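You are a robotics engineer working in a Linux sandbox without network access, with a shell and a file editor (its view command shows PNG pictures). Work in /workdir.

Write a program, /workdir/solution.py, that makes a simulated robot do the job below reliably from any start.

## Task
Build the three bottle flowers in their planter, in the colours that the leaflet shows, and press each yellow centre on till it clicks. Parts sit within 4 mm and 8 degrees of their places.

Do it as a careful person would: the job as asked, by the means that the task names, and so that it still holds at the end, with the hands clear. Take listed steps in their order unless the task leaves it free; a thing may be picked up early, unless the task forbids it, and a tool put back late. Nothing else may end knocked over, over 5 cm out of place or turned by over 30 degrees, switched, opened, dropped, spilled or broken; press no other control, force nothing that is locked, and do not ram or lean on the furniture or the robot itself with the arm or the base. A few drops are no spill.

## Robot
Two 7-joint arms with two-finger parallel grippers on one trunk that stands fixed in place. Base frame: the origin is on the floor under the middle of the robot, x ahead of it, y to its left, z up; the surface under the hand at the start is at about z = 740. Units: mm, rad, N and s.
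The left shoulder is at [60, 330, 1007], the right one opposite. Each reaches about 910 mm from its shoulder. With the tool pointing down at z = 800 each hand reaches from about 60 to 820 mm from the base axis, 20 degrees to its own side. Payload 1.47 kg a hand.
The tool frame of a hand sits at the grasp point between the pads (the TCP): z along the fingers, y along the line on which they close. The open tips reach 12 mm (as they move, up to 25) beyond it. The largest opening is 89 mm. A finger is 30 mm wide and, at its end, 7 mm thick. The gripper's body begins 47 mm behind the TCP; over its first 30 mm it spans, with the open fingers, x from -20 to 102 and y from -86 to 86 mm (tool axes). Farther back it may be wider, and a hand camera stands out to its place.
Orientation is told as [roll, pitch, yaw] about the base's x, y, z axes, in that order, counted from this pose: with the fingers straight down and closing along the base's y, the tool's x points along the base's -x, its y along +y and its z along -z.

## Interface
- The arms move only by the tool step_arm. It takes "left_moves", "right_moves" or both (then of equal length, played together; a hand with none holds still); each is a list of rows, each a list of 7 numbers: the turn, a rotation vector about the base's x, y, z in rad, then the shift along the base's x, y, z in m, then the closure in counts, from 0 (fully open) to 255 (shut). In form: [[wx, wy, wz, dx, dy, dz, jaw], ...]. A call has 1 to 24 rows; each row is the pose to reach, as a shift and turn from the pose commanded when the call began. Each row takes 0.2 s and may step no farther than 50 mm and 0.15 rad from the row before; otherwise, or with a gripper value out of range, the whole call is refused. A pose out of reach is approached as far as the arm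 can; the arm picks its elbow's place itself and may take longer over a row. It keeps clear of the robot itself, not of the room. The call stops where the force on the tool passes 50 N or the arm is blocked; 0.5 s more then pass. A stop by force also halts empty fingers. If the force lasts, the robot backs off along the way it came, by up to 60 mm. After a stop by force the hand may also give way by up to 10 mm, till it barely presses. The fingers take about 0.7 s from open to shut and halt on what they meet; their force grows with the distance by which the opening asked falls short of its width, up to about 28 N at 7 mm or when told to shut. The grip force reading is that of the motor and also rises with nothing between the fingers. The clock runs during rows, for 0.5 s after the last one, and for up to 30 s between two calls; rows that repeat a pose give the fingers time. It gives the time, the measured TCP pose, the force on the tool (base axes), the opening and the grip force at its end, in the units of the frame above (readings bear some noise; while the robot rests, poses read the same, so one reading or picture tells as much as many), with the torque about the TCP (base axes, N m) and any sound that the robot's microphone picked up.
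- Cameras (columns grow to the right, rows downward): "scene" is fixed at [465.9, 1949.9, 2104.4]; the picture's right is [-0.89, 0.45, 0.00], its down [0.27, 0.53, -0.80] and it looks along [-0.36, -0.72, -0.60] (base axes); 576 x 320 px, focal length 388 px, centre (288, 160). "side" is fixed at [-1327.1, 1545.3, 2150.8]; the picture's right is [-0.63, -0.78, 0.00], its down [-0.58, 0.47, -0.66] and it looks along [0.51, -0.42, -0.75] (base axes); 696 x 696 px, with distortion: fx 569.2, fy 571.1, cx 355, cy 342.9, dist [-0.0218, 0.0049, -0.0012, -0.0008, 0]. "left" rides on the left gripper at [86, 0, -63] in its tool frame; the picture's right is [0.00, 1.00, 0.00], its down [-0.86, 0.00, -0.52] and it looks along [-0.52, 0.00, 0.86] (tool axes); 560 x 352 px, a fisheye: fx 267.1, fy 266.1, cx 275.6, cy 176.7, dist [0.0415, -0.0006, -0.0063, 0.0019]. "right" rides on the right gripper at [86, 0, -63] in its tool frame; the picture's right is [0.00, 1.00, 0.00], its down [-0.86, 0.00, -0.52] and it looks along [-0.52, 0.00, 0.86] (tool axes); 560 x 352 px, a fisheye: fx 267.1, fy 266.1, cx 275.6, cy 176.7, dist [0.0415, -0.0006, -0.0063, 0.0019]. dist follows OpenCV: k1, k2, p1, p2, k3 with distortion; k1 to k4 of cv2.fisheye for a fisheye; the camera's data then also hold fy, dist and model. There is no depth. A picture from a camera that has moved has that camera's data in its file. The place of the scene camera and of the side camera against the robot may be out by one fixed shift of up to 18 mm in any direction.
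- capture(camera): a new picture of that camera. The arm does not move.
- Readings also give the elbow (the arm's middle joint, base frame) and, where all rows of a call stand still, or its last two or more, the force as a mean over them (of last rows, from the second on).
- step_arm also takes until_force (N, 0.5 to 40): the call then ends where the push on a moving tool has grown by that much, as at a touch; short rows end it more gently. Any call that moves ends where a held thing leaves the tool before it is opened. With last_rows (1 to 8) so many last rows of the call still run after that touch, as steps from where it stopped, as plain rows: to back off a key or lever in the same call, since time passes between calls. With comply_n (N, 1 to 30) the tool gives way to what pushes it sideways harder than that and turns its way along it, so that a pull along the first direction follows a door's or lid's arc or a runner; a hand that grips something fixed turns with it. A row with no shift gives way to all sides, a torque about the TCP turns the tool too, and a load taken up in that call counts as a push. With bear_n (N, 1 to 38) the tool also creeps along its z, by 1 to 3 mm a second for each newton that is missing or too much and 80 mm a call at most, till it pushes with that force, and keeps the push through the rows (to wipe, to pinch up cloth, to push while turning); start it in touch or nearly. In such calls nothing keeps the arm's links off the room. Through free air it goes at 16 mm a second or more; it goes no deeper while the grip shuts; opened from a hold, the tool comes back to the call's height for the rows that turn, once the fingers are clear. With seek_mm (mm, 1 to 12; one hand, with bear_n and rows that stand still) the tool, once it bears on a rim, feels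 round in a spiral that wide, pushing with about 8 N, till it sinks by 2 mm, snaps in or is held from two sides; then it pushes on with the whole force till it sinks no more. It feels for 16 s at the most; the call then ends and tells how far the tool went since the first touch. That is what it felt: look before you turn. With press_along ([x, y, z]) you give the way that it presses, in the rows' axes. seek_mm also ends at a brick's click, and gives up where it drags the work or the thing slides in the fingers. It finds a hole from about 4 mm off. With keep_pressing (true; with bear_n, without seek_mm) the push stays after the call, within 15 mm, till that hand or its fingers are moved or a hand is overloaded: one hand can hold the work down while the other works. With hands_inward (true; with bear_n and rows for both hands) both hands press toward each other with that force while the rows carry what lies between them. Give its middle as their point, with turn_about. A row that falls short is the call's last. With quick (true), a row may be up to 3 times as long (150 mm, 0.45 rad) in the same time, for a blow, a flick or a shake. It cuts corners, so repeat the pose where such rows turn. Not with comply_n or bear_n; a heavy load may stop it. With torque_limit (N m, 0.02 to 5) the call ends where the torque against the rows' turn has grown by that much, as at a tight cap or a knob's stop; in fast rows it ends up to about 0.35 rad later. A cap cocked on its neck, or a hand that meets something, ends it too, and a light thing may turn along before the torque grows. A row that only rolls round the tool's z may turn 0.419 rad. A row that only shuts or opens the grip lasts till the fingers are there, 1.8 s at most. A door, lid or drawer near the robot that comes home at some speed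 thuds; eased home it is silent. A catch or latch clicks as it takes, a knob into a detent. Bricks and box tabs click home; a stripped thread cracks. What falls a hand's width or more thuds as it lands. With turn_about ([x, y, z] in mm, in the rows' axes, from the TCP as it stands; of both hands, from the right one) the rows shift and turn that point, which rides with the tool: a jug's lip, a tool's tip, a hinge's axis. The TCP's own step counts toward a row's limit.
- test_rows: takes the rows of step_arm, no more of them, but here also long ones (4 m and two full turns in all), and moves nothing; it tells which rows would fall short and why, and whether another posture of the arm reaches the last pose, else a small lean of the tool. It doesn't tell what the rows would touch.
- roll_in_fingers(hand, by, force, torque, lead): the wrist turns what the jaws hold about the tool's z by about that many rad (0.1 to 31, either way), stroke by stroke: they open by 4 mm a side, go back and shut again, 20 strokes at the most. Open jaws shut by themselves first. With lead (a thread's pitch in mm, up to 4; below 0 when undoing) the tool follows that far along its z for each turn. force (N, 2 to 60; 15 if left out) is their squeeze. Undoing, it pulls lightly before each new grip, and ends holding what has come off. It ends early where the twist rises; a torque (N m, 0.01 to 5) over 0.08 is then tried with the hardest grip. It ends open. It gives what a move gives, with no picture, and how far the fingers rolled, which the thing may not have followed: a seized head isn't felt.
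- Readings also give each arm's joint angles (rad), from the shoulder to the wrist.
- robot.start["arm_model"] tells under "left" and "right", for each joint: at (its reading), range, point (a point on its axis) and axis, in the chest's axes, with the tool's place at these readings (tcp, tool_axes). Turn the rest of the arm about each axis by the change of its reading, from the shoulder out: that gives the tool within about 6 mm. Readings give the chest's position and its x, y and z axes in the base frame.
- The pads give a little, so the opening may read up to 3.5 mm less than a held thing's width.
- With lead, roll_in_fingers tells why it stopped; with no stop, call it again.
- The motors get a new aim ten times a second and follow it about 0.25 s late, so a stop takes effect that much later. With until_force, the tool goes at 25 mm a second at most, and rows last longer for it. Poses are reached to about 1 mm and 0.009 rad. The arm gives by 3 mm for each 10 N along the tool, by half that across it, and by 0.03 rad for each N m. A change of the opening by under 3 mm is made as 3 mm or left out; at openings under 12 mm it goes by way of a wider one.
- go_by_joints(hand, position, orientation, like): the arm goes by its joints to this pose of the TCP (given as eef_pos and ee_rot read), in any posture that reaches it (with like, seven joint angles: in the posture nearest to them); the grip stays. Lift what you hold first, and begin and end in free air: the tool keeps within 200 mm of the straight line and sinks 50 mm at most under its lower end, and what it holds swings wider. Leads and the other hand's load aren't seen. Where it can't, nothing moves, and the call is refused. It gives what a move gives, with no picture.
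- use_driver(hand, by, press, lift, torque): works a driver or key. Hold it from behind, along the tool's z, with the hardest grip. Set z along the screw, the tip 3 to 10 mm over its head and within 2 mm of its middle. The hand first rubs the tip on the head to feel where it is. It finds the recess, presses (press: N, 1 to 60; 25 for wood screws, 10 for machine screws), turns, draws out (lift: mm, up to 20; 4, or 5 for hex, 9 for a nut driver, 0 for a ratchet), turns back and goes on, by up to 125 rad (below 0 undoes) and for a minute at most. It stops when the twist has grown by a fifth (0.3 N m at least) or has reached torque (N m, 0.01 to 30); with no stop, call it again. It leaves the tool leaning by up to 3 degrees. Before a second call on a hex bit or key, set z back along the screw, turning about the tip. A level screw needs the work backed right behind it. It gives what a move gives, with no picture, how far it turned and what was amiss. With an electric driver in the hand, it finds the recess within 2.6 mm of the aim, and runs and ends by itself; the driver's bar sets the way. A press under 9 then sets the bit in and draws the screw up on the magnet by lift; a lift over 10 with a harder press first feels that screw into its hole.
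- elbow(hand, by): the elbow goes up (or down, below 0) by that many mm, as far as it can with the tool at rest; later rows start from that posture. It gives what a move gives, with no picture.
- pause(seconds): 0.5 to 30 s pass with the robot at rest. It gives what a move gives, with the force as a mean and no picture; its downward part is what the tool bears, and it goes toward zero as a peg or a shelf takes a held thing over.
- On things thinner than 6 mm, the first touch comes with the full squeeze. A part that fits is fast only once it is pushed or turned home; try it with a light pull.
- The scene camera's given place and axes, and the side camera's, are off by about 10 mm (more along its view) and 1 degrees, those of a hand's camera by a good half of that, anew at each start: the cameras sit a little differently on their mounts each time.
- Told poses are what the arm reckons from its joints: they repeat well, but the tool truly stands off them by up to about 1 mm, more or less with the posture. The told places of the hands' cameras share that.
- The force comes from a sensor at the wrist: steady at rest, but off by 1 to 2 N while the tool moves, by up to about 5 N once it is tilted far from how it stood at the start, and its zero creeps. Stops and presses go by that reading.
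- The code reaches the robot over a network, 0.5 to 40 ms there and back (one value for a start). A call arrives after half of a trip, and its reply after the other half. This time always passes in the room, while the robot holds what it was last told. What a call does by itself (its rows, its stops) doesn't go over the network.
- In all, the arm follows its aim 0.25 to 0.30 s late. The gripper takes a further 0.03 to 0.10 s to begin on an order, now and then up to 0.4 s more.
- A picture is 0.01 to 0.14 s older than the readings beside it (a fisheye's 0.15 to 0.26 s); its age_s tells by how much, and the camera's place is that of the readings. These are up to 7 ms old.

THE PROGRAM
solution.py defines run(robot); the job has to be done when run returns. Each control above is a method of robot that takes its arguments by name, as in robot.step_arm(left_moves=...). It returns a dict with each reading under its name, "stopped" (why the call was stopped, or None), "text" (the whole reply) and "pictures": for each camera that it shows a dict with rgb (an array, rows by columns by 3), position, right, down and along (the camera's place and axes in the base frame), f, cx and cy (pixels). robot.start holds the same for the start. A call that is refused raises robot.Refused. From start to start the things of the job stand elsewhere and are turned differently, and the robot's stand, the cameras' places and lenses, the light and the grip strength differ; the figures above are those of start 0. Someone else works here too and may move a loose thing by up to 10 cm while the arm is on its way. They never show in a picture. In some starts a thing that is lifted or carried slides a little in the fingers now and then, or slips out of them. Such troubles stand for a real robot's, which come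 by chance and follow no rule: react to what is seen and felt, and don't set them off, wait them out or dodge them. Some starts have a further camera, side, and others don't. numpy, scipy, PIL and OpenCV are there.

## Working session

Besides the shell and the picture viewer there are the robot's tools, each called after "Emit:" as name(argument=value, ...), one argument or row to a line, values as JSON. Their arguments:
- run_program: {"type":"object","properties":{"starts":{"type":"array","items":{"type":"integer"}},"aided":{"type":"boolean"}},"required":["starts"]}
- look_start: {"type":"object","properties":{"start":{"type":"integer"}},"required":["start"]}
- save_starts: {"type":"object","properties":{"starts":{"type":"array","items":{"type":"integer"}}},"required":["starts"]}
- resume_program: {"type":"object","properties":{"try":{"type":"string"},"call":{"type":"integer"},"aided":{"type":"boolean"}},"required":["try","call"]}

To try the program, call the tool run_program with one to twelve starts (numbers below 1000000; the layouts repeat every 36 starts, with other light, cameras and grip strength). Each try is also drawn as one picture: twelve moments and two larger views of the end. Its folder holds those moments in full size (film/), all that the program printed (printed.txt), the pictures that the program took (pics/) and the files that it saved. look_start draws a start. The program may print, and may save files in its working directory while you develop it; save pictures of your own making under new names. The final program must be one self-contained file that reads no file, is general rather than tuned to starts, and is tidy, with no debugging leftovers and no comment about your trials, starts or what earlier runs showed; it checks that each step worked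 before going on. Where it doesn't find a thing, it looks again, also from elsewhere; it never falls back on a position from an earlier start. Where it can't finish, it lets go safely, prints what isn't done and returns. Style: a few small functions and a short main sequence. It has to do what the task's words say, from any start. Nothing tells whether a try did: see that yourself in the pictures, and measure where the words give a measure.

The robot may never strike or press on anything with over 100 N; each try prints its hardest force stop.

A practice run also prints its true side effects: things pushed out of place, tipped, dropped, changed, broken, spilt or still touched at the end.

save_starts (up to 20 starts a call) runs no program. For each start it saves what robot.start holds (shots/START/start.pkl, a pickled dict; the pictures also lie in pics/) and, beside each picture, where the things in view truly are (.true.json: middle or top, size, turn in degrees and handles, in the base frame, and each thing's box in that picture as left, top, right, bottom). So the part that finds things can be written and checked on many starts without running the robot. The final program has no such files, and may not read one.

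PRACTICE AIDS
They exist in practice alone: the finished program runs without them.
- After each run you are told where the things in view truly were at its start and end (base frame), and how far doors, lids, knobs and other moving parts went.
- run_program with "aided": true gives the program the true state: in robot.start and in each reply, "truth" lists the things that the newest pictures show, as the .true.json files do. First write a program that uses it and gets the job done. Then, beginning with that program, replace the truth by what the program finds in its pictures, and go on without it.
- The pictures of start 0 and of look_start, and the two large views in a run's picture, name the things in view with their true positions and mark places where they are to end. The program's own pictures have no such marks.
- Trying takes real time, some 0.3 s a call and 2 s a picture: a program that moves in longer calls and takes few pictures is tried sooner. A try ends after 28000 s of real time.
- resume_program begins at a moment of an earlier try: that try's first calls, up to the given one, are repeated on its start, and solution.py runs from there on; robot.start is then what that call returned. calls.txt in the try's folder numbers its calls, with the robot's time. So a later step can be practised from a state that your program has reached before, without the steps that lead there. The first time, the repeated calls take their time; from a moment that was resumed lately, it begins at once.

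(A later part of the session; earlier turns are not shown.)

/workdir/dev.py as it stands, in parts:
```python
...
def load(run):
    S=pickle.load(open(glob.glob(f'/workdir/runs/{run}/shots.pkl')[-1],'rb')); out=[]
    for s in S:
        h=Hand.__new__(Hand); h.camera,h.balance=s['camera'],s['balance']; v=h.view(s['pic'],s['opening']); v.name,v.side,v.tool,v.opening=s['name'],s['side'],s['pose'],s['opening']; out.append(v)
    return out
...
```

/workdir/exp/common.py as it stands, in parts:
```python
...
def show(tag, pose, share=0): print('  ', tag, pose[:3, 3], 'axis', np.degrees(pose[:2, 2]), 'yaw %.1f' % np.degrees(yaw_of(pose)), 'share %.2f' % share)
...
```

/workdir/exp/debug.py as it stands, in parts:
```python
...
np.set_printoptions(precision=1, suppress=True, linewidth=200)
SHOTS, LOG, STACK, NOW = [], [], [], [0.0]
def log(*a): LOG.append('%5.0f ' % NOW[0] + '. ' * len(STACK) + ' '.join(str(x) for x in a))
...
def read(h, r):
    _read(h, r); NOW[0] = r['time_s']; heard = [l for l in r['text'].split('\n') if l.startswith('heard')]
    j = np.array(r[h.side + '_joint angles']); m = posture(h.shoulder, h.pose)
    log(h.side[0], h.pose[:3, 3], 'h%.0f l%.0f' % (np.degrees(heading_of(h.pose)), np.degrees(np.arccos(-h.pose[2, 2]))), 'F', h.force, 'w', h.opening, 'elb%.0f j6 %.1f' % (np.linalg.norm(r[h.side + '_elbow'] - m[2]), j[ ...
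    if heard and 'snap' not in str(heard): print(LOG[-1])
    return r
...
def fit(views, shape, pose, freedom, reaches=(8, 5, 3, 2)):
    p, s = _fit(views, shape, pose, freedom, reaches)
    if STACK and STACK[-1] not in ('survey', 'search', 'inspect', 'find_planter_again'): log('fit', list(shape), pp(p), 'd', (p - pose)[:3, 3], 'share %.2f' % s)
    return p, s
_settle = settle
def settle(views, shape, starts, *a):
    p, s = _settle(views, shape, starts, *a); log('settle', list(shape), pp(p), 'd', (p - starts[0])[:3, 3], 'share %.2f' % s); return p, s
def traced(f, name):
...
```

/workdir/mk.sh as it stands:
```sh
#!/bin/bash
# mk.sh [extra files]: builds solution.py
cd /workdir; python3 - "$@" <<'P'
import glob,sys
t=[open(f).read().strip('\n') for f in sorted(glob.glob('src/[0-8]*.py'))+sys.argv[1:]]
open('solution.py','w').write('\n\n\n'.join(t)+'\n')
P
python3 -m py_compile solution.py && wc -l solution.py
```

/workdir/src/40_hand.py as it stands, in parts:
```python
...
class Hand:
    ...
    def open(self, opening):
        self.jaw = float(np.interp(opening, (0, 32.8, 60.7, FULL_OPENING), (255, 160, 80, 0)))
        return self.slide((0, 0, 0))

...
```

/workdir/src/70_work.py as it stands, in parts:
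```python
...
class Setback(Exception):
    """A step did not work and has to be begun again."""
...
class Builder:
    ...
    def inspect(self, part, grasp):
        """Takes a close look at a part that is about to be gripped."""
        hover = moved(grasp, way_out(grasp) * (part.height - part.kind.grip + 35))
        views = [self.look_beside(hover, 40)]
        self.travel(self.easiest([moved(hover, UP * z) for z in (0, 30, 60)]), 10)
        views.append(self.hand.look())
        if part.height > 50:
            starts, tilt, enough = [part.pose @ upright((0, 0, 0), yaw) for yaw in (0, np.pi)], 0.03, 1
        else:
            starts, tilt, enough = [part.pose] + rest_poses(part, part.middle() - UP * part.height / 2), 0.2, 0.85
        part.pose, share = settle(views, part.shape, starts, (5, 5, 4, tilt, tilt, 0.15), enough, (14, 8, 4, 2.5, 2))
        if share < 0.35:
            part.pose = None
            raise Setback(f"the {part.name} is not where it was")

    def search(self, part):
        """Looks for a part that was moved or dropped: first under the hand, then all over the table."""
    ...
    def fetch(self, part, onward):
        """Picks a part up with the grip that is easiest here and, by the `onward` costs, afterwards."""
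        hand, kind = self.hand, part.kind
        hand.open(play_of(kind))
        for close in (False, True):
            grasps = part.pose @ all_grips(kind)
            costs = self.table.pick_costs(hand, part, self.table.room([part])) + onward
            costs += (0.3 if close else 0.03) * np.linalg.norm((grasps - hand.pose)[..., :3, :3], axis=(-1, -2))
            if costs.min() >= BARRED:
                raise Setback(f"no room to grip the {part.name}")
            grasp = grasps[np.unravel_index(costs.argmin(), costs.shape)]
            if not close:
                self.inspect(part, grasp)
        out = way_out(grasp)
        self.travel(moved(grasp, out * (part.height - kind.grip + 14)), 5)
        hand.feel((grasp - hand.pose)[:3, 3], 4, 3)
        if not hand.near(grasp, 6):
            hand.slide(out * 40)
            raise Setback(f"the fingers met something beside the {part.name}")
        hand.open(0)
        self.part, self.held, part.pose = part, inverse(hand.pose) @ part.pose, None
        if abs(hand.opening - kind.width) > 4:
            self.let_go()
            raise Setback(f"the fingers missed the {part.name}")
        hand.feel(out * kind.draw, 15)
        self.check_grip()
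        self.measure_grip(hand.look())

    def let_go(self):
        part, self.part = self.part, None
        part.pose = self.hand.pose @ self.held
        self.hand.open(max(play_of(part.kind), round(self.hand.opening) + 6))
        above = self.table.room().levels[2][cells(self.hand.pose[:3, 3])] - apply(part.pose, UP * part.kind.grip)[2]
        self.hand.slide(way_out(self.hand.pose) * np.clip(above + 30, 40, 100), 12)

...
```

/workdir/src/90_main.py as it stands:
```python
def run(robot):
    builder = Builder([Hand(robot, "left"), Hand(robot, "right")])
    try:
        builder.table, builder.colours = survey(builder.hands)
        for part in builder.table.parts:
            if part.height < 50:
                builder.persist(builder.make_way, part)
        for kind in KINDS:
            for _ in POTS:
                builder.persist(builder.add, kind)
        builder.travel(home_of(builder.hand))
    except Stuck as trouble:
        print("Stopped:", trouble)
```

```bash
cd /workdir && cat > lg.sh <<'E'
#!/bin/bash
# lg.sh run from_time to_time
awk -v a=${2:-0} -v b=${3:-99999} '$1>=a && $1<=b' runs/$1/log.txt | sed -E 's/stopped in row ([0-9]+) \((left|right) hand\): the force on the tool changed.*as.*heard/TOUCH\1 heard/; s/stopped in row ([0-9]+) \((left|right) hand\): the force on the tool changed.*/TOUCH\1/; s/ elb[0-9]+ j6 [0-9.-]+//; s/(\. )+//; s/ +/ /g; s/\[ /[/g; s/ \]/]/g' | cut -c1-140
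E
chmod +x lg.sh; grep -n -E "SETBACK|add |fetch" runs/012_start0/log.txt | awk '{$1="";print}' | tr '\n' ';' ; echo; t=$(grep -m1 SETBACK runs/012_start0/log.txt | awk '{print $1}'); ./lg.sh 012_start0 $((t-25)) $((t+50))
```

```text
 55 add stem; 76 . fetch green stem; 127 add stem; 127 . fetch green stem; 169 add stem; 169 . fetch green stem; 210 add sleeve; 210 . fetch green sleeve; 255 add sleeve; 255 . fetch green sleeve; 300 add sleeve; 300 . fetch green sleeve; 343 add large ring; 349 . fetch red large ring; 392 add large ring; 399 . fetch pink large ring; 420 . . SETBACK the fingers missed the pink large ring; 420 . SETBACK the fingers missed the pink large ring; 420 add large ring; 428 . fetch purple large ring; 466 add large ring; 471 . fetch pink large ring; 481 . . . SETBACK the pink large ring is not where it was; 481 . . SETBACK the pink large ring is not where it was; 481 . SETBACK the pink large ring is not where it was; 491 add large ring; 491 . fetch pink large ring; 531 add small ring; 531 . fetch orange small ring; 570 add small ring; 570 . fetch blue small ring; 610 add small ring; 616 . fetch white small ring; 654 add centre; 660 . fetch yellow centre; 695 add centre; 695 . fetch yellow centre; 732 add centre; 732 . fetch yellow centre;
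 398 l [379.7 479.4 1099.6] h17 l6 F [-0.3 -0.2 -0.4] w 26.8 
 399 l [379.6 479.5 1099.5] h17 l6 F [-0.3 -0.1 -0.5] w 26.8 
 399 fetch pink large ring
 400 r [380.2 -479.3 1100.2] h-17 l6 F [0.4 -0.2 0.2] w 27.5 
 400 inspect pink large ring
 406 r [437.7 96.8 883.2] h-5 l17 F [0.8 0.3 -0.3] w 27.5 
 407 r [438.1 96.8 864.4] h-5 l17 F [0.7 -0.1 -0.1] w 27.5 
 407 pic 64
 409 r [481.8 133. 823.1] h-5 l17 F [0.7 0. 0.] w 27.5 
 409 pic 65
 409 settle ['pink'] [480. 134.2 739.8] ax[-0.1 -0.6] yaw 7 d [-1.6 0.7 -2.6] share 0.52
 412 r [479.4 133.7 800.] h-5 l17 F [0.8 -0.4 -0.1] w 27.5 
 415 r [481. 134.3 776.5] h-5 l17 F [0.9 -0.1 0.1] w 27.5 
 417 r [480.9 134.3 776.5] h-5 l17 F [0.7 -0.2 0.1] w 0.0 
 417 let_go
 418 r [480.9 134.3 776.5] h-5 l17 F [0.8 -0.2 0.1] w 26.8 
 420 r [480.8 133.5 816.8] h-5 l17 F [0.7 -0.2 -0.2] w 26.8 
 420 SETBACK the fingers missed the pink large ring
 420 SETBACK the fingers missed the pink large ring
 420 add large ring
 426 r [401. -346.1 1099.6] h-14 l8 F [0.7 0. 0.1] w 26.8 
 428 r [379.8 -480.3 1100.2] h-17 l6 F [0.5 0. 0.2] w 26.8 
 428 fetch purple large ring
 429 l [379.6 479.5 1099.5] h17 l6 F [0.1 0.2 -0.4] w 26.8 
 429 inspect purple large ring
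 433 l [636. 392.2 870.5] h36 l14 F [-0.3 -0.5 0.] w 26.8 
 433 pic 66
 435 l [692.9 383.6 831.3] h36 l14 F [0.3 0.3 -0.2] w 26.8 
 435 pic 67
 435 settle ['purple'] [688.1 383.2 750.6] ax[2.7 -0.5] yaw 12 d [-1. -0.3 1.3] share 0.92
 437 l [690.2 381.8 810.7] h36 l15 F [0.1 -0.2 0.] w 26.8 
 440 l [690.2 382.7 786.6] h36 l15 F [-0.1 -0.3 0.1] w 26.8 
 441 l [690.2 382.7 786.5] h36 l15 F [-0.1 -0.3 -0.4] w 16.5 
 443 l [691. 382.1 816.6] h36 l15 F [-0.1 -0.3 -0.6] w 16.5 
 443 pic 68
 443 fit ['purple'] [-11.5 0.2 34.7] ax[0.3 -0. -0.9] yaw 155 d [-0.7 0.7 0.4] share 0.89
 443 put_on 2
 443 bring 2
 448 l [562. 88.8 990.5] h46 l17 F [-0.1 -0.1 0.] w 16.5 
 448 pic 69
 448 fit ['purple'] [-11.5 0.2 34.5] ax[0.3 -0. -0.9] yaw 156 d [0. 0. -0.2] share 0.90
 450 l [594.7 50.2 975.] h46 l17 F [0.1 -0.3 -0.3] w 16.5 
 450 pic 70
 450 fit ['purple'] [-11.4 0.3 34.6] ax[0.3 -0. -0.9] yaw 154 d [0. 0.1 0.] share 0.90
 450 fit ['yellow'] [618.9 89.3 771.] ax[0. 0.] yaw -97 d [0.3 0.5 0.3] share 0.84
 450 thread
 452 l [619.5 89.4 971.8] h45 l18 F [-0.1 -0.1 -0.1] w 16.5 
 452 pic 71
 452 fit ['purple'] [-11.4 0.3 34.6] ax[0.3 -0. -0.9] yaw 154 d [0. -0. 0.] share 0.91
 453 l [619.5 90.1 964.6] h46 l17 F [0. 0.3 -0.2] w 16.5 
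 458 l [619.2 89.7 952.4] h46 l17 F [0.2 -0.1 -0.2] w 16.5 
 458 lower
 460 l [618.9 89.7 921.5] h46 l17 F [0. 0. 0.] w 16.5 
 463 l [619.6 89.5 912.9] h46 l17 F [0. 0.2 0.4] w 16.5 TOUCH12
 463 let_go
 464 l [619.6 89.5 912.9] h46 l17 F [0. 0.1 0.] w 26.8 
 466 l [619.4 90.3 982.5] h46 l17 F [-0.2 -0.1 -0.5] w 26.8 
 466 pic 72
 466 fit ['purple'] [618.6 89.3 876.5] ax[0. -0.1] yaw 23 d [-0.3 -0. -0.6] share 0.95
 466 add large ring
```

```bash
cd /workdir && cat dev.py; ./lg.sh 012_start0 470 505 | head -30; cat > show.py <<'E'
# show.py run idx... : sheet of pictures
import sys,pickle,cv2,numpy as np
S=pickle.load(open(f'runs/{sys.argv[1]}/shots.pkl','rb'))
ims=[]
for i in map(int,sys.argv[2:]):
    im=np.ascontiguousarray(S[i]['pic']['rgb'][...,::-1]).copy(); cv2.putText(im,str(i)+' '+S[i]['name'][-30:],(5,18),0,.5,(0,255,255),1); ims.append(im)
n=2 if len(ims)<=4 else 3
while len(ims)%n: ims.append(ims[0]*0)
cv2.imwrite('v/a.png',np.vstack([np.hstack(ims[k:k+n]) for k in range(0,len(ims),n)]))
E
python3 show.py 012_start0 64 65 73 74
```

```text
import glob,pickle,json,sys
import numpy as np
for f in sorted(glob.glob('/workdir/src/[0-8]*.py')): exec(compile(open(f).read(),f,'exec'))
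np.set_printoptions(precision=2,suppress=True,linewidth=160)
def draw(view,items,centre=None,half=70,scale=4):
    """items: list of (shape,pose)"""
    im=np.clip(view.rgb,0,255).astype(np.uint8)
    if centre is None: o=np.zeros(2); im=cv2.resize(im,None,fx=scale,fy=scale,interpolation=cv2.INTER_CUBIC)
    else:
        o=np.round(view.project(centre))-half
        im=cv2.resize(cv2.getRectSubPix(im,(2*half+1,2*half+1),tuple(map(float,o+half))),None,fx=scale,fy=scale,interpolation=cv2.INTER_CUBIC)
    for shape,pose in items:
        for colour,pieces in shape.items():
            pts,edges,n,found=match_edges(view,[apply(pose,p) for p in pieces],colour,2)
            for q,f in zip(view.project(pts),found):
                cv2.circle(im,tuple(np.int32((q-o+.5)*scale-.5)),1,(0,255,0) if f else (255,0,255),-1)
    return im
def sheet(ims,cols,out='/workdir/v/a.png'):
    h=max(i.shape[0] for i in ims); w=max(i.shape[1] for i in ims)
    ims=[cv2.copyMakeBorder(i,0,h-i.shape[0],0,w-i.shape[1],cv2.BORDER_CONSTANT) for i in ims]
    while len(ims)%cols: ims.append(np.zeros_like(ims[0]))
    cv2.imwrite(out,np.vstack([np.hstack(ims[i:i+cols]) for i in range(0,len(ims),cols)])[:,:,::-1])
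def shape_fit(make,x0,obs,sig,iters=6,reach=(4,3,2,2,2,2)):
    """obs: list of [views,pose,freedom]; fits shape params jointly with poses (numerical, via normal displacement)"""
    x=np.array(x0,float); sig=np.array(sig,float)
    for it in range(iters):
        rows=[]
        for o in obs: o[1],sh=fit(o[0],make(x),o[1],o[2],(reach[it],2))
        data=[]
        S=make(x)
        for k,(views,pose,fr) in enumerate(obs):
            for v in views:
                for c,ps in S.items():
                    P=[apply(pose,p) for p in ps]
                    pts,e,n,f=match_edges(v,P,c,reach[it]); 
                    if not f.any(): continue
                    pts=apply(inverse(pose),pts[f]); allp=np.concatenate(ps)
                    # express each point by the two vertices of its segment
                    W=np.zeros((len(pts),len(allp))); best=np.full(len(pts),1e9); off=0
                    for p in ps:
                        loc=v.local(apply(pose,p))
                        if loc[:,2].min()>=15:
                            h=cv2.convexHull(np.float32(loc[:,:2]/loc[:,2:]),returnPoints=False)[:,0]
                            for a,b in zip(h,np.roll(h,-1)):
                                d=p[b]-p[a]; t=np.clip((pts-p[a])@d/(d@d+1e-9),0,1); dist=np.linalg.norm(p[a]+t[:,None]*d-pts,axis=1); m=dist<best
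                                best[m]=dist[m]; W[m]=0; W[m,off+a]=1-t[m]; W[m,off+b]=t[m]
                        off+=len(p)
                    data.append((k,v,c,W,e[f],n[f]))
        def r(z):
            S=make(z[:len(x)]); out=[]
            for k,v,c,W,e,n in data:
                d=z[len(x)+6*k:len(x)+6*k+6]*obs[k][2]; pose=frame(obs[k][1][:3,3]+d[:3],turn(d[3:])@obs[k][1][:3,:3])
                out.append(((v.project(apply(pose,W@np.concatenate(S[c])))-e)*n).sum(1))
            return np.concatenate(out+[z[len(x):]*.5,(z[:len(x)]-x0)/sig*.5])
        s=least_squares(r,np.append(x,np.zeros(6*len(obs))),loss='cauchy',f_scale=.5,max_nfev=8); x=s.x[:len(x)]
        for k in range(len(obs)):
            d=s.x[len(x)+6*k:len(x)+6*k+6]*obs[k][2]; obs[k][1]=frame(obs[k][1][:3,3]+d[:3],turn(d[3:])@obs[k][1][:3,:3])
    print(x,'med',np.median(abs(s.fun)),len(s.fun))
    return x
def load(run):
    S=pickle.load(open(glob.glob(f'/workdir/runs/{run}/shots.pkl')[-1],'rb')); out=[]
    for s in S:
        h=Hand.__new__(Hand); h.camera,h.balance=s['camera'],s['balance']; v=h.view(s['pic'],s['opening']); v.name,v.side,v.tool,v.opening=s['name'],s['side'],s['pose'],s['opening']; out.append(v)
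    return out
def u8(v): return np.clip(v.rgb,0,255).astype(np.uint8)
 471 l [380.4 479.7 1099.7] h17 l6 F [0.3 -0.3 -0.5] w 26.8 
 471 fetch pink large ring
 472 r [379.8 -480.2 1100.3] h-17 l6 F [0.6 0. 0.2] w 26.8 
 472 inspect pink large ring
 478 r [444.4 89.9 921.3] h97 l18 F [0.9 -0.1 0.4] w 26.8 
 479 r [444.8 89.1 861.5] h97 l18 F [0.3 -0.4 0.2] w 26.8 
 479 pic 73
 481 r [479.6 134.9 821.1] h97 l18 F [0.4 -0.5 0.] w 26.8 
 481 pic 74
 481 settle ['pink'] [473.6 125.3 747.5] ax[35. -8.] yaw 31 d [-6.4 -9. 7.7] share 0.09
 481 SETBACK the pink large ring is not where it was
 481 SETBACK the pink large ring is not where it was
 481 SETBACK the pink large ring is not where it was
 481 search pink large ring
 488 r [420.7 194.7 1030.2] h0 l29 F [0.8 -0.2 0.] w 26.8 
 489 r [420.4 194.6 1030.] h0 l29 F [0.9 -0.3 0.1] w 26.8 
 489 pic 75
 491 r [479.1 75. 1030.2] h-0 l29 F [0.9 0. 0.] w 26.8 
 491 pic 76
 491 settle ['pink'] [491.4 87.6 739.8] ax[-0.1 2.9] yaw 30 d [-1.1 -2.4 -2.3] share 0.98
 491 add large ring
 491 fetch pink large ring
 493 r [479. 75.1 1029.8] h-0 l29 F [1. -0.1 -0.2] w 26.8 
 493 inspect pink large ring
 498 r [447.3 54.4 860.4] h84 l14 F [0.6 -0.1 0.2] w 26.8 
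 498 pic 77
 500 r [491.1 89. 821.3] h85 l15 F [0.5 -0.4 -0.1] w 26.8 
 500 pic 78
 500 settle ['pink'] [491.6 86. 739.8] ax[-0.6 4.1] yaw 30 d [0.1 -1.6 -0.1] share 0.86
 502 r [490.9 89.6 800.5] h90 l13 F [0.6 -0.4 0.1] w 26.8 
```

View /workdir/v/a.png

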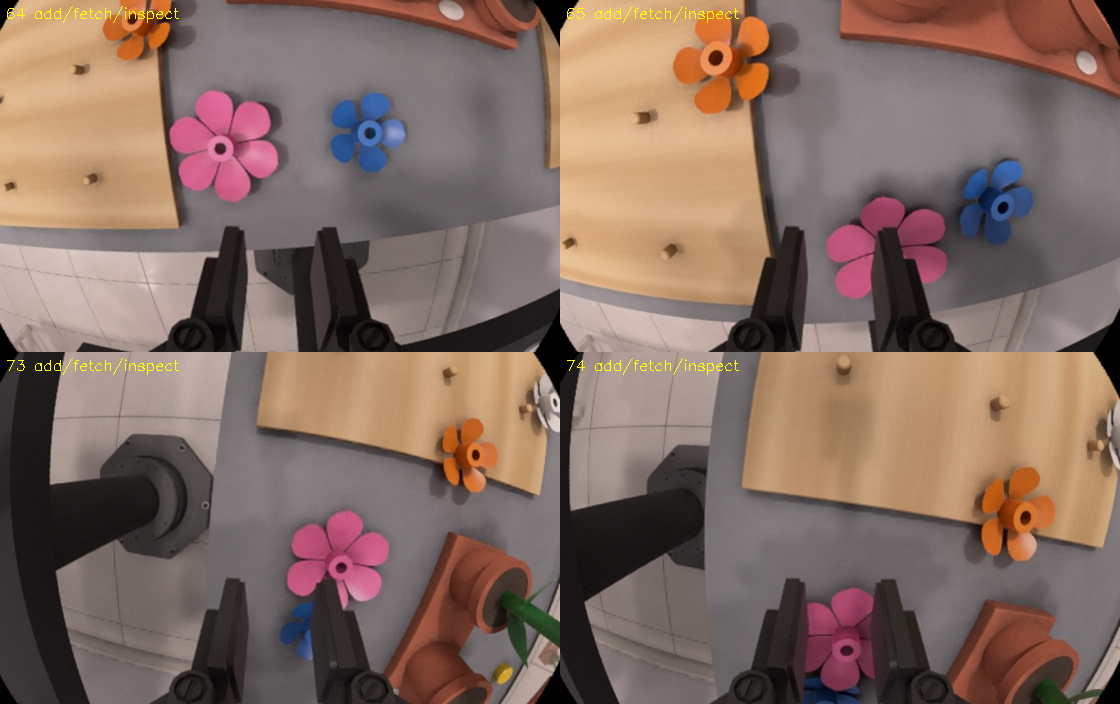

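```bash
cd /workdir && ./lg.sh 012_start0 222 255 | grep -v pic;  ./lg.sh 012_start0 660 697| grep -v pic; grep -A6 " press" runs/012_start0/log.txt | tail -14 | cut -c1-100; grep -B1 -E "^ +[0-9]+ add " runs/012_start0/log.txt | grep fit | cut -c1-120
```

```text
 223 r [683.4 -314.5 837.2] h34 l17 F [0.5 0.3 -0.4] w 26.8 
 224 r [683.4 -314.5 837.2] h34 l17 F [0.6 0.3 -0.1] w 13.2 
 226 r [682.9 -315. 872.1] h34 l17 F [0.7 0. -0.2] w 13.2 
 226 fit ['green'] [-26.4 0.3 84.] ax[0.3 -0. -1.] yaw 58 d [0.1 0.2 0.] share 0.81
 226 put_on 2
 226 bring 2
 232 r [562.5 87.7 1041.5] h47 l17 F [0.6 0.1 -0.2] w 13.2 
 232 fit ['green'] [-26.4 0.3 84.3] ax[0.3 -0. -1.] yaw 58 d [-0. 0. 0.3] share 0.85
 234 r [597. 49. 1026.2] h47 l16 F [0.4 0.1 -0.2] w 13.2 
 234 fit ['green'] [-26.7 0.3 84.6] ax[0.3 -0. -1.] yaw 58 d [-0.3 -0. 0.3] share 0.83
 234 fit ['soil', 'clay'] [606.5 -3.7 740.8] ax[0. 0.] yaw -97 d [-0. 0.6 0.4] share 0.87
 234 fit ['yellow'] [618.6 89.1 770.8] ax[0. 0.] yaw -97 d [0. -0.4 0.] share 0.95
 234 thread
 236 r [619.6 90.8 1023.7] h47 l16 F [0.4 0. -0.5] w 13.2 
 236 fit ['green'] [-26.5 0.3 84.2] ax[0.3 -0. -1.] yaw 59 d [0.2 0. -0.3] share 0.82
 237 r [619.3 90.1 1017.3] h47 l16 F [0.3 -0.1 -0.1] w 13.2 
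 242 r [620.3 89.7 1004.1] h47 l16 F [0.3 0. 0.] w 13.2 
 242 lower
 246 r [620.1 90.4 913.5] h47 l16 F [0.6 -0.1 0.] w 13.2 
 248 r [619.3 90.7 896.9] h47 l16 F [0.4 0.1 -0.1] w 13.2 
 251 r [619.8 90.8 888.1] h47 l17 F [0.6 0.1 0.6] w 13.2 TOUCH11
 251 let_go
 252 r [619.8 90.9 888.2] h47 l17 F [0.3 0.1 -0.2] w 26.8 
 255 r [619.9 90.7 983.6] h47 l17 F [0.6 0.1 -0.1] w 27.3 
 255 fit ['green'] [619.1 89.7 801.8] ax[-0.5 -0.] yaw -71 d [0.5 0.2 1.] share 0.81
 255 add sleeve
 255 fetch green sleeve
 660 l [380.3 480.9 1099.8] h17 l6 F [-0.2 -0.5 -0.3] w 26.8 
 660 fetch yellow centre
 661 r [380.7 -479.8 1099.9] h-17 l6 F [0.9 0. 0.] w 40.7 
 661 inspect yellow centre
 664 r [428.4 -385.3 861.7] h3 l2 F [0.7 0.1 0.] w 40.7 
 667 r [470.1 -422.7 821.5] h3 l2 F [0.6 -0.2 -0.2] w 40.7 
 667 settle ['yellow'] [470.9 -425. 748.9] ax[-0.4 0.1] yaw -2 d [-0. -0.1 0.8] share 0.84
 669 r [471.2 -424.8 801.] h3 l0 F [0.7 0. -0.2] w 40.7 
 672 r [470.8 -424.8 775.4] h3 l0 F [0.7 0. 0.1] w 40.7 
 673 r [470.9 -424.8 775.5] h3 l0 F [0.7 0.1 0.1] w 26.4 
 675 r [470.8 -424.1 805.8] h3 l0 F [0.7 0. -0.2] w 26.4 
 675 fit ['yellow'] [-0.1 -0. 26.9] ax[-0. 0. -1.] yaw 128 d [0. -0.1 0.3] share 0.94
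 675 put_on 0
 675 bring 0
 680 r [551.6 -60.7 966.2] h4 l0 F [0.6 -0.1 -0.1] w 26.4 
 680 fit ['yellow'] [0.1 -0.2 27.] ax[-0. 0. -1.] yaw 138 d [0.2 -0.2 0.1] share 0.47
 680 fit ['yellow'] [0.1 -0.2 27.] ax[-0. 0. -1.] yaw 138 d [0.2 -0.2 0.1] share 0.47
 682 r [550.5 -110.8 951.7] h4 l0 F [0.7 -0.1 0.] w 26.4 
 682 fit ['yellow'] [0.1 -0.1 26.8] ax[-0. 0. -1.] yaw 146 d [-0. 0.1 -0.2] share 0.51
 682 fit ['yellow'] [594.9 -97.7 755.3] ax[0. 0.] yaw -97 d [0.6 -0.1 -1.4] share 0.66
 682 thread
 684 r [595.6 -98. 946.] h4 l1 F [0.6 -0.2 -0.2] w 26.4 
 684 fit ['yellow'] [-0.2 -0.1 27.] ax[0. 0. -1.] yaw -101 d [-0.3 -0. 0.2] share 0.76
 686 r [595.2 -97.5 940.4] h4 l0 F [0.6 -0.2 -0.1] w 26.4 
 689 r [595.1 -97.4 930.3] h4 l0 F [0.8 -0.3 0.] w 26.4 
 689 press
 692 r [598.8 -96. 924.8] h4 l1 F [0.7 -0.1 0.9] w 26.4 TOUCH12 heard: snap
 692 let_go
 693 r [598.9 -96. 924.9] h4 l1 F [0.6 -0.2 0.2] w 40.5 
 695 r [599.4 -96.1 966.6] h4 l1 F [0.8 -0.1 -0.2] w 40.5 
 695 fit ['yellow'] [596.3 -97.2 900.5] ax[-0.3 -0.2] yaw -1 d [1.4 0.5 1.2] share 0.92
 695 add centre
 695 fetch yellow centre
 697 r [599.1 -96.3 966.5] h4 l1 F [0.8 -0.1 -0.2] w 40.5 
 697 inspect yellow centre
  729 . . . r [606.  -10.  961.7] h66 l42 F [ 0.4 -0.5 -0.8] w 26.8 elb6 j6 0.5 stopped in row 14 (r
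  729 . . let_go
  730 . . . r [606.4 -10.1 962.2] h66 l42 F [ 0.9 -0.7 -0.6] w 40.7 elb6 j6 0.5 
  732 . . . r [ 605.9  -10.1 1003.7] h66 l42 F [ 1.  -0.7 -0.7] w 40.7 elb4 j6 0.6 
  732 . . pic 118
  732 . . fit ['yellow'] [606.7  -3.3 936.7] ax[0.1 0. ] yaw -19 d [0.9 0.3 1.7] share 0.98
--
  767 . . press
  771 . . . r [612.1  93.8 940.2] h1 l45 F [ 0.8 -0.3  0.2] w 26.8 elb59 j6 0.4 stopped in row 15 (r
  771 . . let_go
  772 . . . r [612.1  93.9 939.2] h1 l45 F [ 1.1 -0.1 -0.5] w 40.5 elb60 j6 0.4 
  774 . . . r [612.4  94.8 981.5] h1 l45 F [ 1.1  0.  -1. ] w 40.5 elb51 j6 0.5 
  774 . . pic 125
  774 . . fit ['yellow'] [618.8  90.2 916.9] ax[0.1 0. ] yaw -2 d [ 0.7 -0.5  2.7] share 0.91
  127 . . fit ['green', 'yellow'] [614.5  87.9 770.9] ax[1.8 0.6] yaw 47 d [-4.2 -1.5  0.1] share 0.75
  169 . . fit ['green', 'yellow'] [591.7 -98.8 756.7] ax[1.4 0.6] yaw -2 d [-2.9 -1.5 -0. ] share 0.71
  210 . . fit ['green', 'yellow'] [603.3  -6.1 790.2] ax[1.4 0.8] yaw -1 d [-3.3 -1.8 -0.3] share 0.73
  255 . . fit ['green'] [619.1  89.7 801.8] ax[-0.5 -0. ] yaw -71 d [0.5 0.2 1. ] share 0.81
  300 . . fit ['green'] [594.8 -97.1 788.2] ax[-0.3 -0.4] yaw -73 d [0.4 0.7 1.4] share 0.80
  343 . . fit ['green'] [606.6  -3.5 822.1] ax[-0.4 -0.3] yaw -72 d [0.1 0.8 1.4] share 0.81
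  392 . . fit ['red'] [596.1 -98.7 862.4] ax[-0.2  0.2] yaw -37 d [ 0.7 -0.5 -0.6] share 0.96
  466 . . fit ['purple'] [618.6  89.3 876.5] ax[ 0.  -0.1] yaw 23 d [-0.3 -0.  -0.6] share 0.95
  531 . . fit ['pink'] [605.8  -3.7 895. ] ax[-0.1  0.1] yaw 23 d [ 0.3 -0.  -1.1] share 0.94
  570 . . fit ['orange'] [618.5  90.7 894.5] ax[-0.3 -0.1] yaw 5 d [ 0.3 -0.  -0.8] share 0.91
  610 . . fit ['blue'] [595.3 -97.7 880.6] ax[-0.   0.2] yaw 4 d [ 0.3  0.6 -0.7] share 0.95
  654 . . fit ['white'] [607.1  -3.7 916.7] ax[-0.1 -0.3] yaw 5 d [1.3 0.4 1.1] share 0.92
  695 . . fit ['yellow'] [596.3 -97.2 900.5] ax[-0.3 -0.2] yaw -1 d [1.4 0.5 1.2] share 0.92
  732 . . fit ['yellow'] [606.7  -3.3 936.7] ax[0.1 0. ] yaw -19 d [0.9 0.3 1.7] share 0.98
```

```bash
cd /workdir && python3 - <<'P'
s=open('src/70_work.py').read()
s=s.replace('''        part.pose, share = settle(views, part.shape, starts, (5, 5, 4, tilt, tilt, 0.15), enough, (14, 8, 4, 2.5, 2))
        if share < 0.35:
''','''        part.pose, share = settle(views, part.shape, starts, (5, 5, 4, tilt, tilt, 0.15), enough, (14, 8, 4, 2.5, 2))
        if min(share, fit(views[-1:], part.shape, part.pose, (0.5, 0.5, 0.5, 0, 0, 0), (2,))[1]) < 0.3:
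''')
s=s.replace('''            self.let_go()
            raise Setback(f"the fingers missed the {part.name}")''','''            self.let_go()
            part.pose = None
            raise Setback(f"the fingers missed the {part.name}")''')
open('src/70_work.py','w').write(s)
s=open('exp/debug.py').read()
s=s.replace("not in ('survey', 'search', 'inspect', 'find_planter_again')","not in ('survey', 'search', 'find_planter_again') and not INSIDE")
s=s.replace("    p, s = _settle(views, shape, starts, *a); log","    INSIDE.append(1); p, s = _settle(views, shape, starts, *a); INSIDE.pop(); log")
s=s.replace("SHOTS, LOG, STACK, NOW = [], [], [], [0.0]","SHOTS, LOG, STACK, NOW, INSIDE = [], [], [], [0.0], []")
s=s.replace("(r['stopped'] or '')[:110].replace('the force on the tool changed by as much as was asked; the commanded pose now lies on t', 'touch')","'TOUCH' if 'changed by as much as was asked' in (r['stopped'] or '') else (r['stopped'] or '')[:150]")
open('exp/debug.py','w').write(s)
P
./mk.sh src/90_main.py exp/debug.py
```

```text
1328 solution.py
```

Emit:
run_program(
  starts=[37,38,41,43,44,46],
)

```text
start 37: the program ran to its end; ended at 797 s after 434 calls; force stops 0; side effects: none; picture: runs/013_start37/film.png
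truly, at the start (base frame, mm): plaster planter middle [555.0, 24.0, 780.0], turned -88.0 degrees; flower stem middle [455.0, -345.0, 826.0], turned -90.0 degrees; leaf sleeve middle [448.0, -263.0, 787.0], turned -90.0 degrees; large petal ring middle [667.0, 507.0, 758.0], turned 140.0 degrees; small petal ring middle [673.0, 122.0, 749.0], turned -168.0 degrees; flower stem middle [540.0, -345.0, 826.0], turned -90.0 degrees; leaf sleeve middle [540.0, -263.0, 787.0], turned -90.0 degrees; large petal ring middle [397.0, 403.0, 758.0], turned 18.0 degrees; small petal ring middle [557.0, 262.0, 758.0], turned -161.0 degrees; flower stem middle [625.0, -345.0, 826.0], turned -90.0 degrees; leaf sleeve middle [632.0, -263.0, 787.0], turned -90.0 degrees; large petal ring middle [425.0, 190.0, 749.0], turned -78.0 degrees; small petal ring middle [426.0, 64.0, 749.0], turned 63.0 degrees; flower centre middle [433.0, -14.0, 747.0], turned 91.0 degrees; flower centre middle [749.0, -335.0, 747.0], turned -59.0 degrees; flower centre middle [652.0, -454.0, 747.0], turned -30.0 degrees
truly, at the end (base frame, mm): plaster planter middle [555.0, 24.0, 780.0], turned -88.0 degrees; flower stem middle [555.0, 24.0, 867.0], turned -65.0 degrees; leaf sleeve middle [555.0, 24.0, 858.0], turned -63.0 degrees; large petal ring middle [552.0, 119.0, 885.0], turned 92.0 degrees; small petal ring middle [551.0, 117.0, 904.0], turned -131.0 degrees; flower stem middle [558.0, -70.0, 833.0], turned -73.0 degrees; leaf sleeve middle [559.0, -71.0, 824.0], turned -64.0 degrees; large petal ring middle [555.0, 25.0, 905.0], turned -28.0 degrees; small petal ring middle [554.0, 24.0, 924.0], turned -131.0 degrees; flower stem middle [551.0, 118.0, 847.0], turned -61.0 degrees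; leaf sleeve middle [552.0, 117.0, 838.0], turned -70.0 degrees; large petal ring middle [558.0, -69.0, 871.0], turned -28.0 degrees; small petal ring middle [558.0, -68.0, 890.0], turned 85.0 degrees; flower centre middle [555.0, 25.0, 941.0], turned 107.0 degrees; flower centre middle [558.0, -69.0, 907.0], turned -35.0 degrees; flower centre middle [551.0, 118.0, 921.0], turned 14.0 degrees
Trying again: the fingers missed the orange small ring
real 1113 cpu 64 pics 127

start 38: the program ran to its end; ended at 798 s after 427 calls; force stops 0; side effects: none; picture: runs/013_start38/film.png
truly, at the start (base frame, mm): plaster planter middle [682.0, 51.0, 780.0], turned -97.0 degrees; flower stem middle [605.0, -345.0, 826.0], turned -90.0 degrees; leaf sleeve middle [598.0, -263.0, 787.0], turned -90.0 degrees; large petal ring middle [734.0, 402.0, 758.0], turned 99.0 degrees; small petal ring middle [567.0, 113.0, 749.0], turned -109.0 degrees; flower stem middle [690.0, -345.0, 826.0], turned -90.0 degrees; leaf sleeve middle [690.0, -263.0, 787.0], turned -90.0 degrees; large petal ring middle [551.0, 324.0, 758.0], turned -17.0 degrees; small petal ring middle [813.0, 41.0, 749.0], turned 87.0 degrees; flower stem middle [775.0, -345.0, 826.0], turned -90.0 degrees; leaf sleeve middle [782.0, -263.0, 787.0], turned -90.0 degrees; large petal ring middle [711.0, 572.0, 749.0], turned -86.0 degrees; small petal ring middle [730.0, 307.0, 758.0], turned -77.0 degrees; flower centre middle [655.0, -453.0, 747.0], turned -55.0 degrees; flower centre middle [742.0, -409.0, 747.0], turned -23.0 degrees; flower centre middle [537.0, -55.0, 747.0], turned -87.0 degrees
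truly, at the end (base frame, mm): plaster planter middle [682.0, 51.0, 780.0], turned -97.0 degrees; leaf sleeve middle [694.0, 144.0, 838.0], turned -72.0 degrees; large petal ring middle [694.0, 144.0, 885.0], turned 142.0 degrees; small petal ring middle [695.0, 143.0, 904.0], turned -67.0 degrees; flower stem middle [670.0, -42.0, 833.0], turned -98.0 degrees; leaf sleeve middle [670.0, -43.0, 824.0], turned -73.0 degrees; large petal ring middle [683.0, 51.0, 905.0], turned -97.0 degrees; small petal ring middle [684.0, 52.0, 924.0], turned 4.0 degrees; flower stem middle [682.0, 51.0, 867.0], turned -81.0 degrees; leaf sleeve middle [682.0, 51.0, 858.0], turned -72.0 degrees; large petal ring middle [671.0, -42.0, 871.0], turned -159.0 degrees; small petal ring middle [669.0, -43.0, 890.0], turned -141.0 degrees; flower centre middle [682.0, 52.0, 941.0], turned -34.0 degrees; flower centre middle [694.0, 144.0, 921.0], turned -75.0 degrees
real 1108 cpu 61 pics 125

start 41: the program ran to its end; ended at 725 s after 392 calls; force stops 0; side effects: none; picture: runs/013_start41/film.png
truly, at the start (base frame, mm): plaster planter middle [549.0, -74.0, 780.0], turned -90.0 degrees; flower stem middle [442.0, -458.0, 826.0], turned -96.0 degrees; leaf sleeve middle [443.0, -375.0, 787.0], turned -96.0 degrees; large petal ring middle [674.0, 329.0, 758.0], turned 101.0 degrees; small petal ring middle [395.0, -86.0, 749.0], turned 30.0 degrees; flower stem middle [526.0, -466.0, 826.0], turned -96.0 degrees; leaf sleeve middle [534.0, -384.0, 787.0], turned -96.0 degrees; large petal ring middle [504.0, 376.0, 752.0], turned -36.0 degrees; small petal ring middle [718.0, 212.0, 750.0], turned 0.0 degrees; flower stem middle [611.0, -474.0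, 826.0], turned -96.0 degrees; leaf sleeve middle [626.0, -393.0, 787.0], turned -96.0 degrees; large petal ring middle [404.0, 94.0, 751.0], turned 179.0 degrees; small petal ring middle [642.0, 88.0, 758.0], turned -6.0 degrees; flower centre middle [680.0, -152.0, 747.0], turned -6.0 degrees; flower centre middle [437.0, 3.0, 747.0], turned -141.0 degrees; flower centre middle [559.0, -302.0, 756.0], turned 82.0 degrees
truly, at the end (base frame, mm): plaster planter middle [549.0, -74.0, 780.0], turned -90.0 degrees; flower stem middle [549.0, -74.0, 867.0], turned -103.0 degrees; leaf sleeve middle [550.0, -75.0, 858.0], turned -66.0 degrees; large petal ring middle [550.0, 20.0, 885.0], turned 90.0 degrees; small petal ring middle [550.0, 21.0, 904.0], turned 86.0 degrees; flower stem middle [549.0, -168.0, 833.0], turned -64.0 degrees; leaf sleeve middle [549.0, -169.0, 824.0], turned -65.0 degrees; large petal ring middle [550.0, -74.0, 905.0], turned -31.0 degrees; small petal ring middle [551.0, -73.0, 924.0], turned 14.0 degrees; flower stem middle [550.0, 20.0, 847.0], turned -105.0 degrees; leaf sleeve middle [550.0, 19.0, 838.0], turned -66.0 degrees; large petal ring middle [549.0, -167.0, 871.0], turned 150.0 degrees; small petal ring middle [551.0, -167.0, 890.0], turned 12.0 degrees; flower centre middle [550.0, 20.0, 921.0], turned -16.0 degrees; flower centre middle [549.0, -74.0, 941.0], turned -178.0 degrees; flower centre middle [549.0, -168.0, 907.0], turned 95.0 degrees
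real 1030 cpu 63 pics 119

start 43: the program ran to its end; ended at 826 s after 442 calls; force stops 0; side effects: none; picture: runs/013_start43/film.png
truly, at the start (base frame, mm): plaster planter middle [651.0, 40.0, 780.0], turned -102.0 degrees; flower stem middle [583.0, -355.0, 826.0], turned -84.0 degrees; leaf sleeve middle [567.0, -274.0, 787.0], turned -84.0 degrees; large petal ring middle [669.0, 391.0, 758.0], turned -88.0 degrees; small petal ring middle [616.0, 230.0, 758.0], turned 113.0 degrees; flower stem middle [667.0, -346.0, 826.0], turned -84.0 degrees; leaf sleeve middle [659.0, -265.0, 787.0], turned -84.0 degrees; large petal ring middle [489.0, 425.0, 755.0], turned 123.0 degrees; small petal ring middle [770.0, 302.0, 758.0], turned -105.0 degrees; flower stem middle [752.0, -337.0, 826.0], turned -84.0 degrees; leaf sleeve middle [750.0, -255.0, 787.0], turned -84.0 degrees; large petal ring middle [740.0, 580.0, 749.0], turned 157.0 degrees; small petal ring middle [480.0, 129.0, 749.0], turned -169.0 degrees; flower centre middle [490.0, -22.0, 747.0], turned 114.0 degrees; flower centre middle [540.0, 24.0, 747.0], turned -95.0 degrees; flower centre middle [488.0, -246.0, 747.0], turned 48.0 degrees
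truly, at the end (base frame, mm): plaster planter middle [651.0, 40.0, 780.0], turned -102.0 degrees; flower stem middle [631.0, -52.0, 833.0], turned -86.0 degrees; leaf sleeve middle [671.0, 131.0, 838.0], turned -76.0 degrees; large petal ring middle [671.0, 131.0, 885.0], turned -102.0 degrees; small petal ring middle [670.0, 133.0, 904.0], turned 144.0 degrees; flower stem middle [651.0, 40.0, 867.0], turned -66.0 degrees; leaf sleeve middle [631.0, -53.0, 824.0], turned -76.0 degrees; large petal ring middle [651.0, 41.0, 905.0], turned 138.0 degrees; small petal ring middle [650.0, 39.0, 924.0], turned -144.0 degrees; flower stem middle [671.0, 131.0, 847.0], turned -20.0 degrees; leaf sleeve middle [651.0, 39.0, 858.0], turned -76.0 degrees; large petal ring middle [631.0, -51.0, 871.0], turned 139.0 degrees; small petal ring middle [630.0, -52.0, 890.0], turned -145.0 degrees; flower centre middle [651.0, 40.0, 941.0], turned 154.0 degrees; flower centre middle [671.0, 131.0, 921.0], turned 1.0 degrees; flower centre middle [631.0, -52.0, 907.0], turned 41.0 degrees
real 1106 cpu 63 pics 128

start 44: the program ran to its end; ended at 757 s after 408 calls; force stops 0; side effects: none; picture: runs/013_start44/film.png
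truly, at the start (base frame, mm): plaster planter middle [489.0, -102.0, 780.0], turned -85.0 degrees; flower stem middle [405.0, -495.0, 826.0], turned -90.0 degrees; leaf sleeve middle [398.0, -413.0, 787.0], turned -90.0 degrees; large petal ring middle [691.0, 220.0, 749.0], turned -43.0 degrees; small petal ring middle [509.0, 346.0, 749.0], turned 24.0 degrees; flower stem middle [490.0, -495.0, 826.0], turned -90.0 degrees; leaf sleeve middle [490.0, -413.0, 787.0], turned -90.0 degrees; large petal ring middle [313.0, 256.0, 750.0], turned 31.0 degrees; small petal ring middle [597.0, -87.0, 749.0], turned -2.0 degrees; flower stem middle [575.0, -495.0, 826.0], turned -90.0 degrees; leaf sleeve middle [582.0, -413.0, 787.0], turned -90.0 degrees; large petal ring middle [483.0, 255.0, 758.0], turned -92.0 degrees; small petal ring middle [478.0, 126.0, 758.0], turned -92.0 degrees; flower centre middle [346.0, -110.0, 747.0], turned -48.0 degrees; flower centre middle [398.0, -604.0, 747.0], turned -88.0 degrees; flower centre middle [783.0, -401.0, 747.0], turned 110.0 degrees
truly, at the end (base frame, mm): plaster planter middle [489.0, -102.0, 780.0], turned -86.0 degrees; flower stem middle [496.0, -196.0, 833.0], turned -124.0 degrees; leaf sleeve middle [490.0, -103.0, 858.0], turned -60.0 degrees; large petal ring middle [482.0, -9.0, 885.0], turned -85.0 degrees; small petal ring middle [484.0, -9.0, 904.0], turned 16.0 degrees; flower stem middle [482.0, -9.0, 847.0], turned -96.0 degrees; leaf sleeve middle [497.0, -197.0, 824.0], turned -60.0 degrees; large petal ring middle [490.0, -102.0, 905.0], turned 35.0 degrees; small petal ring middle [492.0, -102.0, 924.0], turned 18.0 degrees; flower stem middle [489.0, -102.0, 867.0], turned -93.0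 degrees; leaf sleeve middle [482.0, -10.0, 838.0], turned -60.0 degrees; large petal ring middle [496.0, -196.0, 871.0], turned -85.0 degrees; small petal ring middle [496.0, -197.0, 890.0], turned -128.0 degrees; flower centre middle [482.0, -9.0, 921.0], turned -20.0 degrees; flower centre middle [496.0, -196.0, 907.0], turned -89.0 degrees; flower centre middle [490.0, -102.0, 941.0], turned 138.0 degrees
real 1004 cpu 64 pics 122

start 46: the program ran to its end; ended at 790 s after 423 calls; force stops 0; side effects: none; picture: runs/013_start46/film.png
truly, at the start (base frame, mm): plaster planter middle [626.0, -66.0, 780.0], turned -76.0 degrees; flower stem middle [577.0, -472.0, 826.0], turned -88.0 degrees; leaf sleeve middle [567.0, -390.0, 787.0], turned -88.0 degrees; large petal ring middle [847.0, 239.0, 749.0], turned 92.0 degrees; small petal ring middle [534.0, 428.0, 749.0], turned 119.0 degrees; flower stem middle [662.0, -468.0, 826.0], turned -88.0 degrees; leaf sleeve middle [659.0, -386.0, 787.0], turned -88.0 degrees; large petal ring middle [503.0, 311.0, 758.0], turned 76.0 degrees; small petal ring middle [442.0, 221.0, 749.0], turned 71.0 degrees; flower stem middle [747.0, -465.0, 826.0], turned -88.0 degrees; leaf sleeve middle [750.0, -382.0, 787.0], turned -88.0 degrees; large petal ring middle [726.0, 464.0, 749.0], turned 103.0 degrees; small petal ring middle [761.0, 40.0, 749.0], turned 113.0 degrees; flower centre middle [484.0, 11.0, 747.0], turned -135.0 degrees; flower centre middle [741.0, -179.0, 747.0], turned -144.0 degrees; flower centre middle [461.0, -291.0, 747.0], turned -32.0 degrees
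truly, at the end (base frame, mm): plaster planter middle [626.0, -66.0, 780.0], turned -76.0 degrees; flower stem middle [627.0, -66.0, 867.0], turned -82.0 degrees; leaf sleeve middle [627.0, -67.0, 858.0], turned -50.0 degrees; large petal ring middle [603.0, 25.0, 885.0], turned 101.0 degrees; small petal ring middle [605.0, 26.0, 904.0], turned 22.0 degrees; flower stem middle [603.0, 25.0, 847.0], turned -92.0 degrees; leaf sleeve middle [604.0, 24.0, 838.0], turned -53.0 degrees; large petal ring middle [627.0, -66.0, 905.0], turned -14.0 degrees; small petal ring middle [627.0, -65.0, 924.0], turned 99.0 degrees; flower stem middle [650.0, -157.0, 833.0], turned -88.0 degrees; leaf sleeve middle [650.0, -158.0, 824.0], turned -50.0 degrees; large petal ring middle [650.0, -158.0, 871.0], turned 104.0 degrees; small petal ring middle [650.0, -156.0, 890.0], turned 97.0 degrees; flower centre middle [627.0, -66.0, 941.0], turned -103.0 degrees; flower centre middle [603.0, 26.0, 921.0], turned -112.0 degrees; flower centre middle [650.0, -157.0, 907.0], turned -10.0 degrees
real 1133 cpu 77 pics 125
```

```bash
cd /workdir && cat > sm.py <<'E'
import sys,re,glob
for d in sorted(sum((glob.glob(f'runs/{a}*') for a in sys.argv[1:]),[])):
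    L=open(d+'/log.txt').read().split('\n'); out=[]; cur=None; ph=''
    for l in L:
        m=re.match(r' *(\d+) ((?:\. )*)(.*)',l)
        if not m: continue
        t,txt=int(m[1]),m[3]; w=txt.split()
        if w[0] in('fetch','search'): cur=dict(t=t,name=('S:' if w[0]=='search' else '')+w[1][:2]+w[2][:2],tr=0,notes=[],sh=[],g=''); out.append(cur)
        if w[0] in 'inspect bring thread lower press let_go put_aside check'.split(): ph=w[0]
        if w[0]=='put_aside' and cur: cur['notes'].append('ASIDE')
        if cur is None: continue
        if w[0]=='put_on': cur['name']+=w[1]
        if w[0]=='pic' and ph=='thread': cur['tr']+=1
        if w[0] in 'lr' and ph=='thread': cur['g']=w[0]+re.search(r' l(\d+)',txt)[1]
        if w[0] in('fit','settle'): cur['sh'].append(float(w[-1]))
        if w[0]=='SETBACK' and txt not in cur['notes']: cur['notes'].append(txt)
        if 'heard' in txt: cur['notes'].append(txt[txt.index('heard')+7:][:30])
        if w[0] in 'lr' and 'stopped' in txt and 'changed by as' not in txt: cur['notes'].append(f'@{t}'+txt[txt.index('stopped'):][:120])
        if w[0] in 'lr' and 'TOUCH' in txt and ph in('inspect','bring'): cur['notes'].append(f'touch@{t}')
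    print(d[5:],'; '.join(f"{c['t']} {c['name']} {c['g']}"+(f" x{c['tr']}" if c['tr']>1 else '')+(f" s{min(c['sh']):.2f}" if c['sh'] and min(c['sh'])<.5 else '')+''.join(' '+n for n in c['notes']) for c in out))
E
python3 sm.py 013
```

```text
013_start37 79 grst0 r17 x4; 147 grst1 r17; 189 grst2 r18; 233 grsl2 r20 s0.39; 282 grsl1 r19; 330 grsl0 r17; 381 pila1 l17 touch@394; 427 rela0 r17; 475 pula2 l18; 515 blsm0 l8; 556 whsm1 l10 s0.29; 594 orsm  SETBACK the fingers missed the orange small ring; 613 S:orsm ; 622 orsm2 l25; 670 yece1 r41 x2 snap; 716 yece0 r17 snap; 752 yece2 r15 s0.27 snap
013_start38 54 whsm  ASIDE; 113 grst2 r34; 155 grst1 r26; 200 grst0 r18 x4; 273 grsl2 l36; 326 grsl1 r34; 371 grsl0 r25; 421 pila1 l16; 460 rela0 l24; 503 pula2 l18; 544 orsm2 l26; 584 blsm0 l19; 623 whsm1 l19 s0.43; 668 yece1 r26 snap; 712 yece2 l7 snap; 756 yece0 r19 snap
013_start41 80 grst1 r18; 123 grst0 r17; 166 grst2 r17; 210 grsl1 r17; 256 grsl0 r17; 300 grsl2 r20; 354 rela0 l23 touch@368; 395 pila1 l17; 439 pula2 l19; 479 orsm2 l18; 518 blsm0 l17; 557 whsm1 l18; 596 yece1 l14 snap; 642 yece0 r10 snap; 678 yece2 r13 snap
013_start43 54 pila  ASIDE; 110 grst2 r26; 155 grst1 r26 x4; 223 grst0 r18 x4; 296 grsl2 l30; 349 grsl1 r26; 395 grsl0 r17; 444 rela0 l16; 486 pula2 l18; 527 pila1 l18; 565 orsm2 l9; 608 blsm0 r19; 653 whsm1 l18 s0.39; 697 yece2 r32 snap; 740 yece0 r7 s0.33 snap; 782 yece1 l18 s0.40 snap
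013_start44 82 grst0 r17; 125 grst2 r18 x4; 194 grst1 r18; 236 grsl1 r17; 282 grsl0 r17; 326 grsl2 r17; 370 rela0 r18 touch@383; 412 pila1 r19; 458 pula2 l18; 499 whsm1 l35 s0.32; 538 orsm2 l17; 584 blsm0 r17; 625 yece1 r37 snap; 672 yece2 l15 snap; 717 yece0 r15 snap
013_start46 86 yece  ASIDE; 116 grst0 r18; 161 grst1 r18 x4; 229 grst2 r17; 271 grsl1 r17; 316 grsl2 r18; 361 grsl0 r17; 411 rela0 l26; 454 pula2 l26; 494 pila1 l18; 534 blsm0 l25; 580 whsm1 r17 s0.30; 626 orsm2 l17; 671 yece0 r15 snap; 708 yece1 r26 snap; 745 yece2 r15 s0.49 touch@758 snap
```

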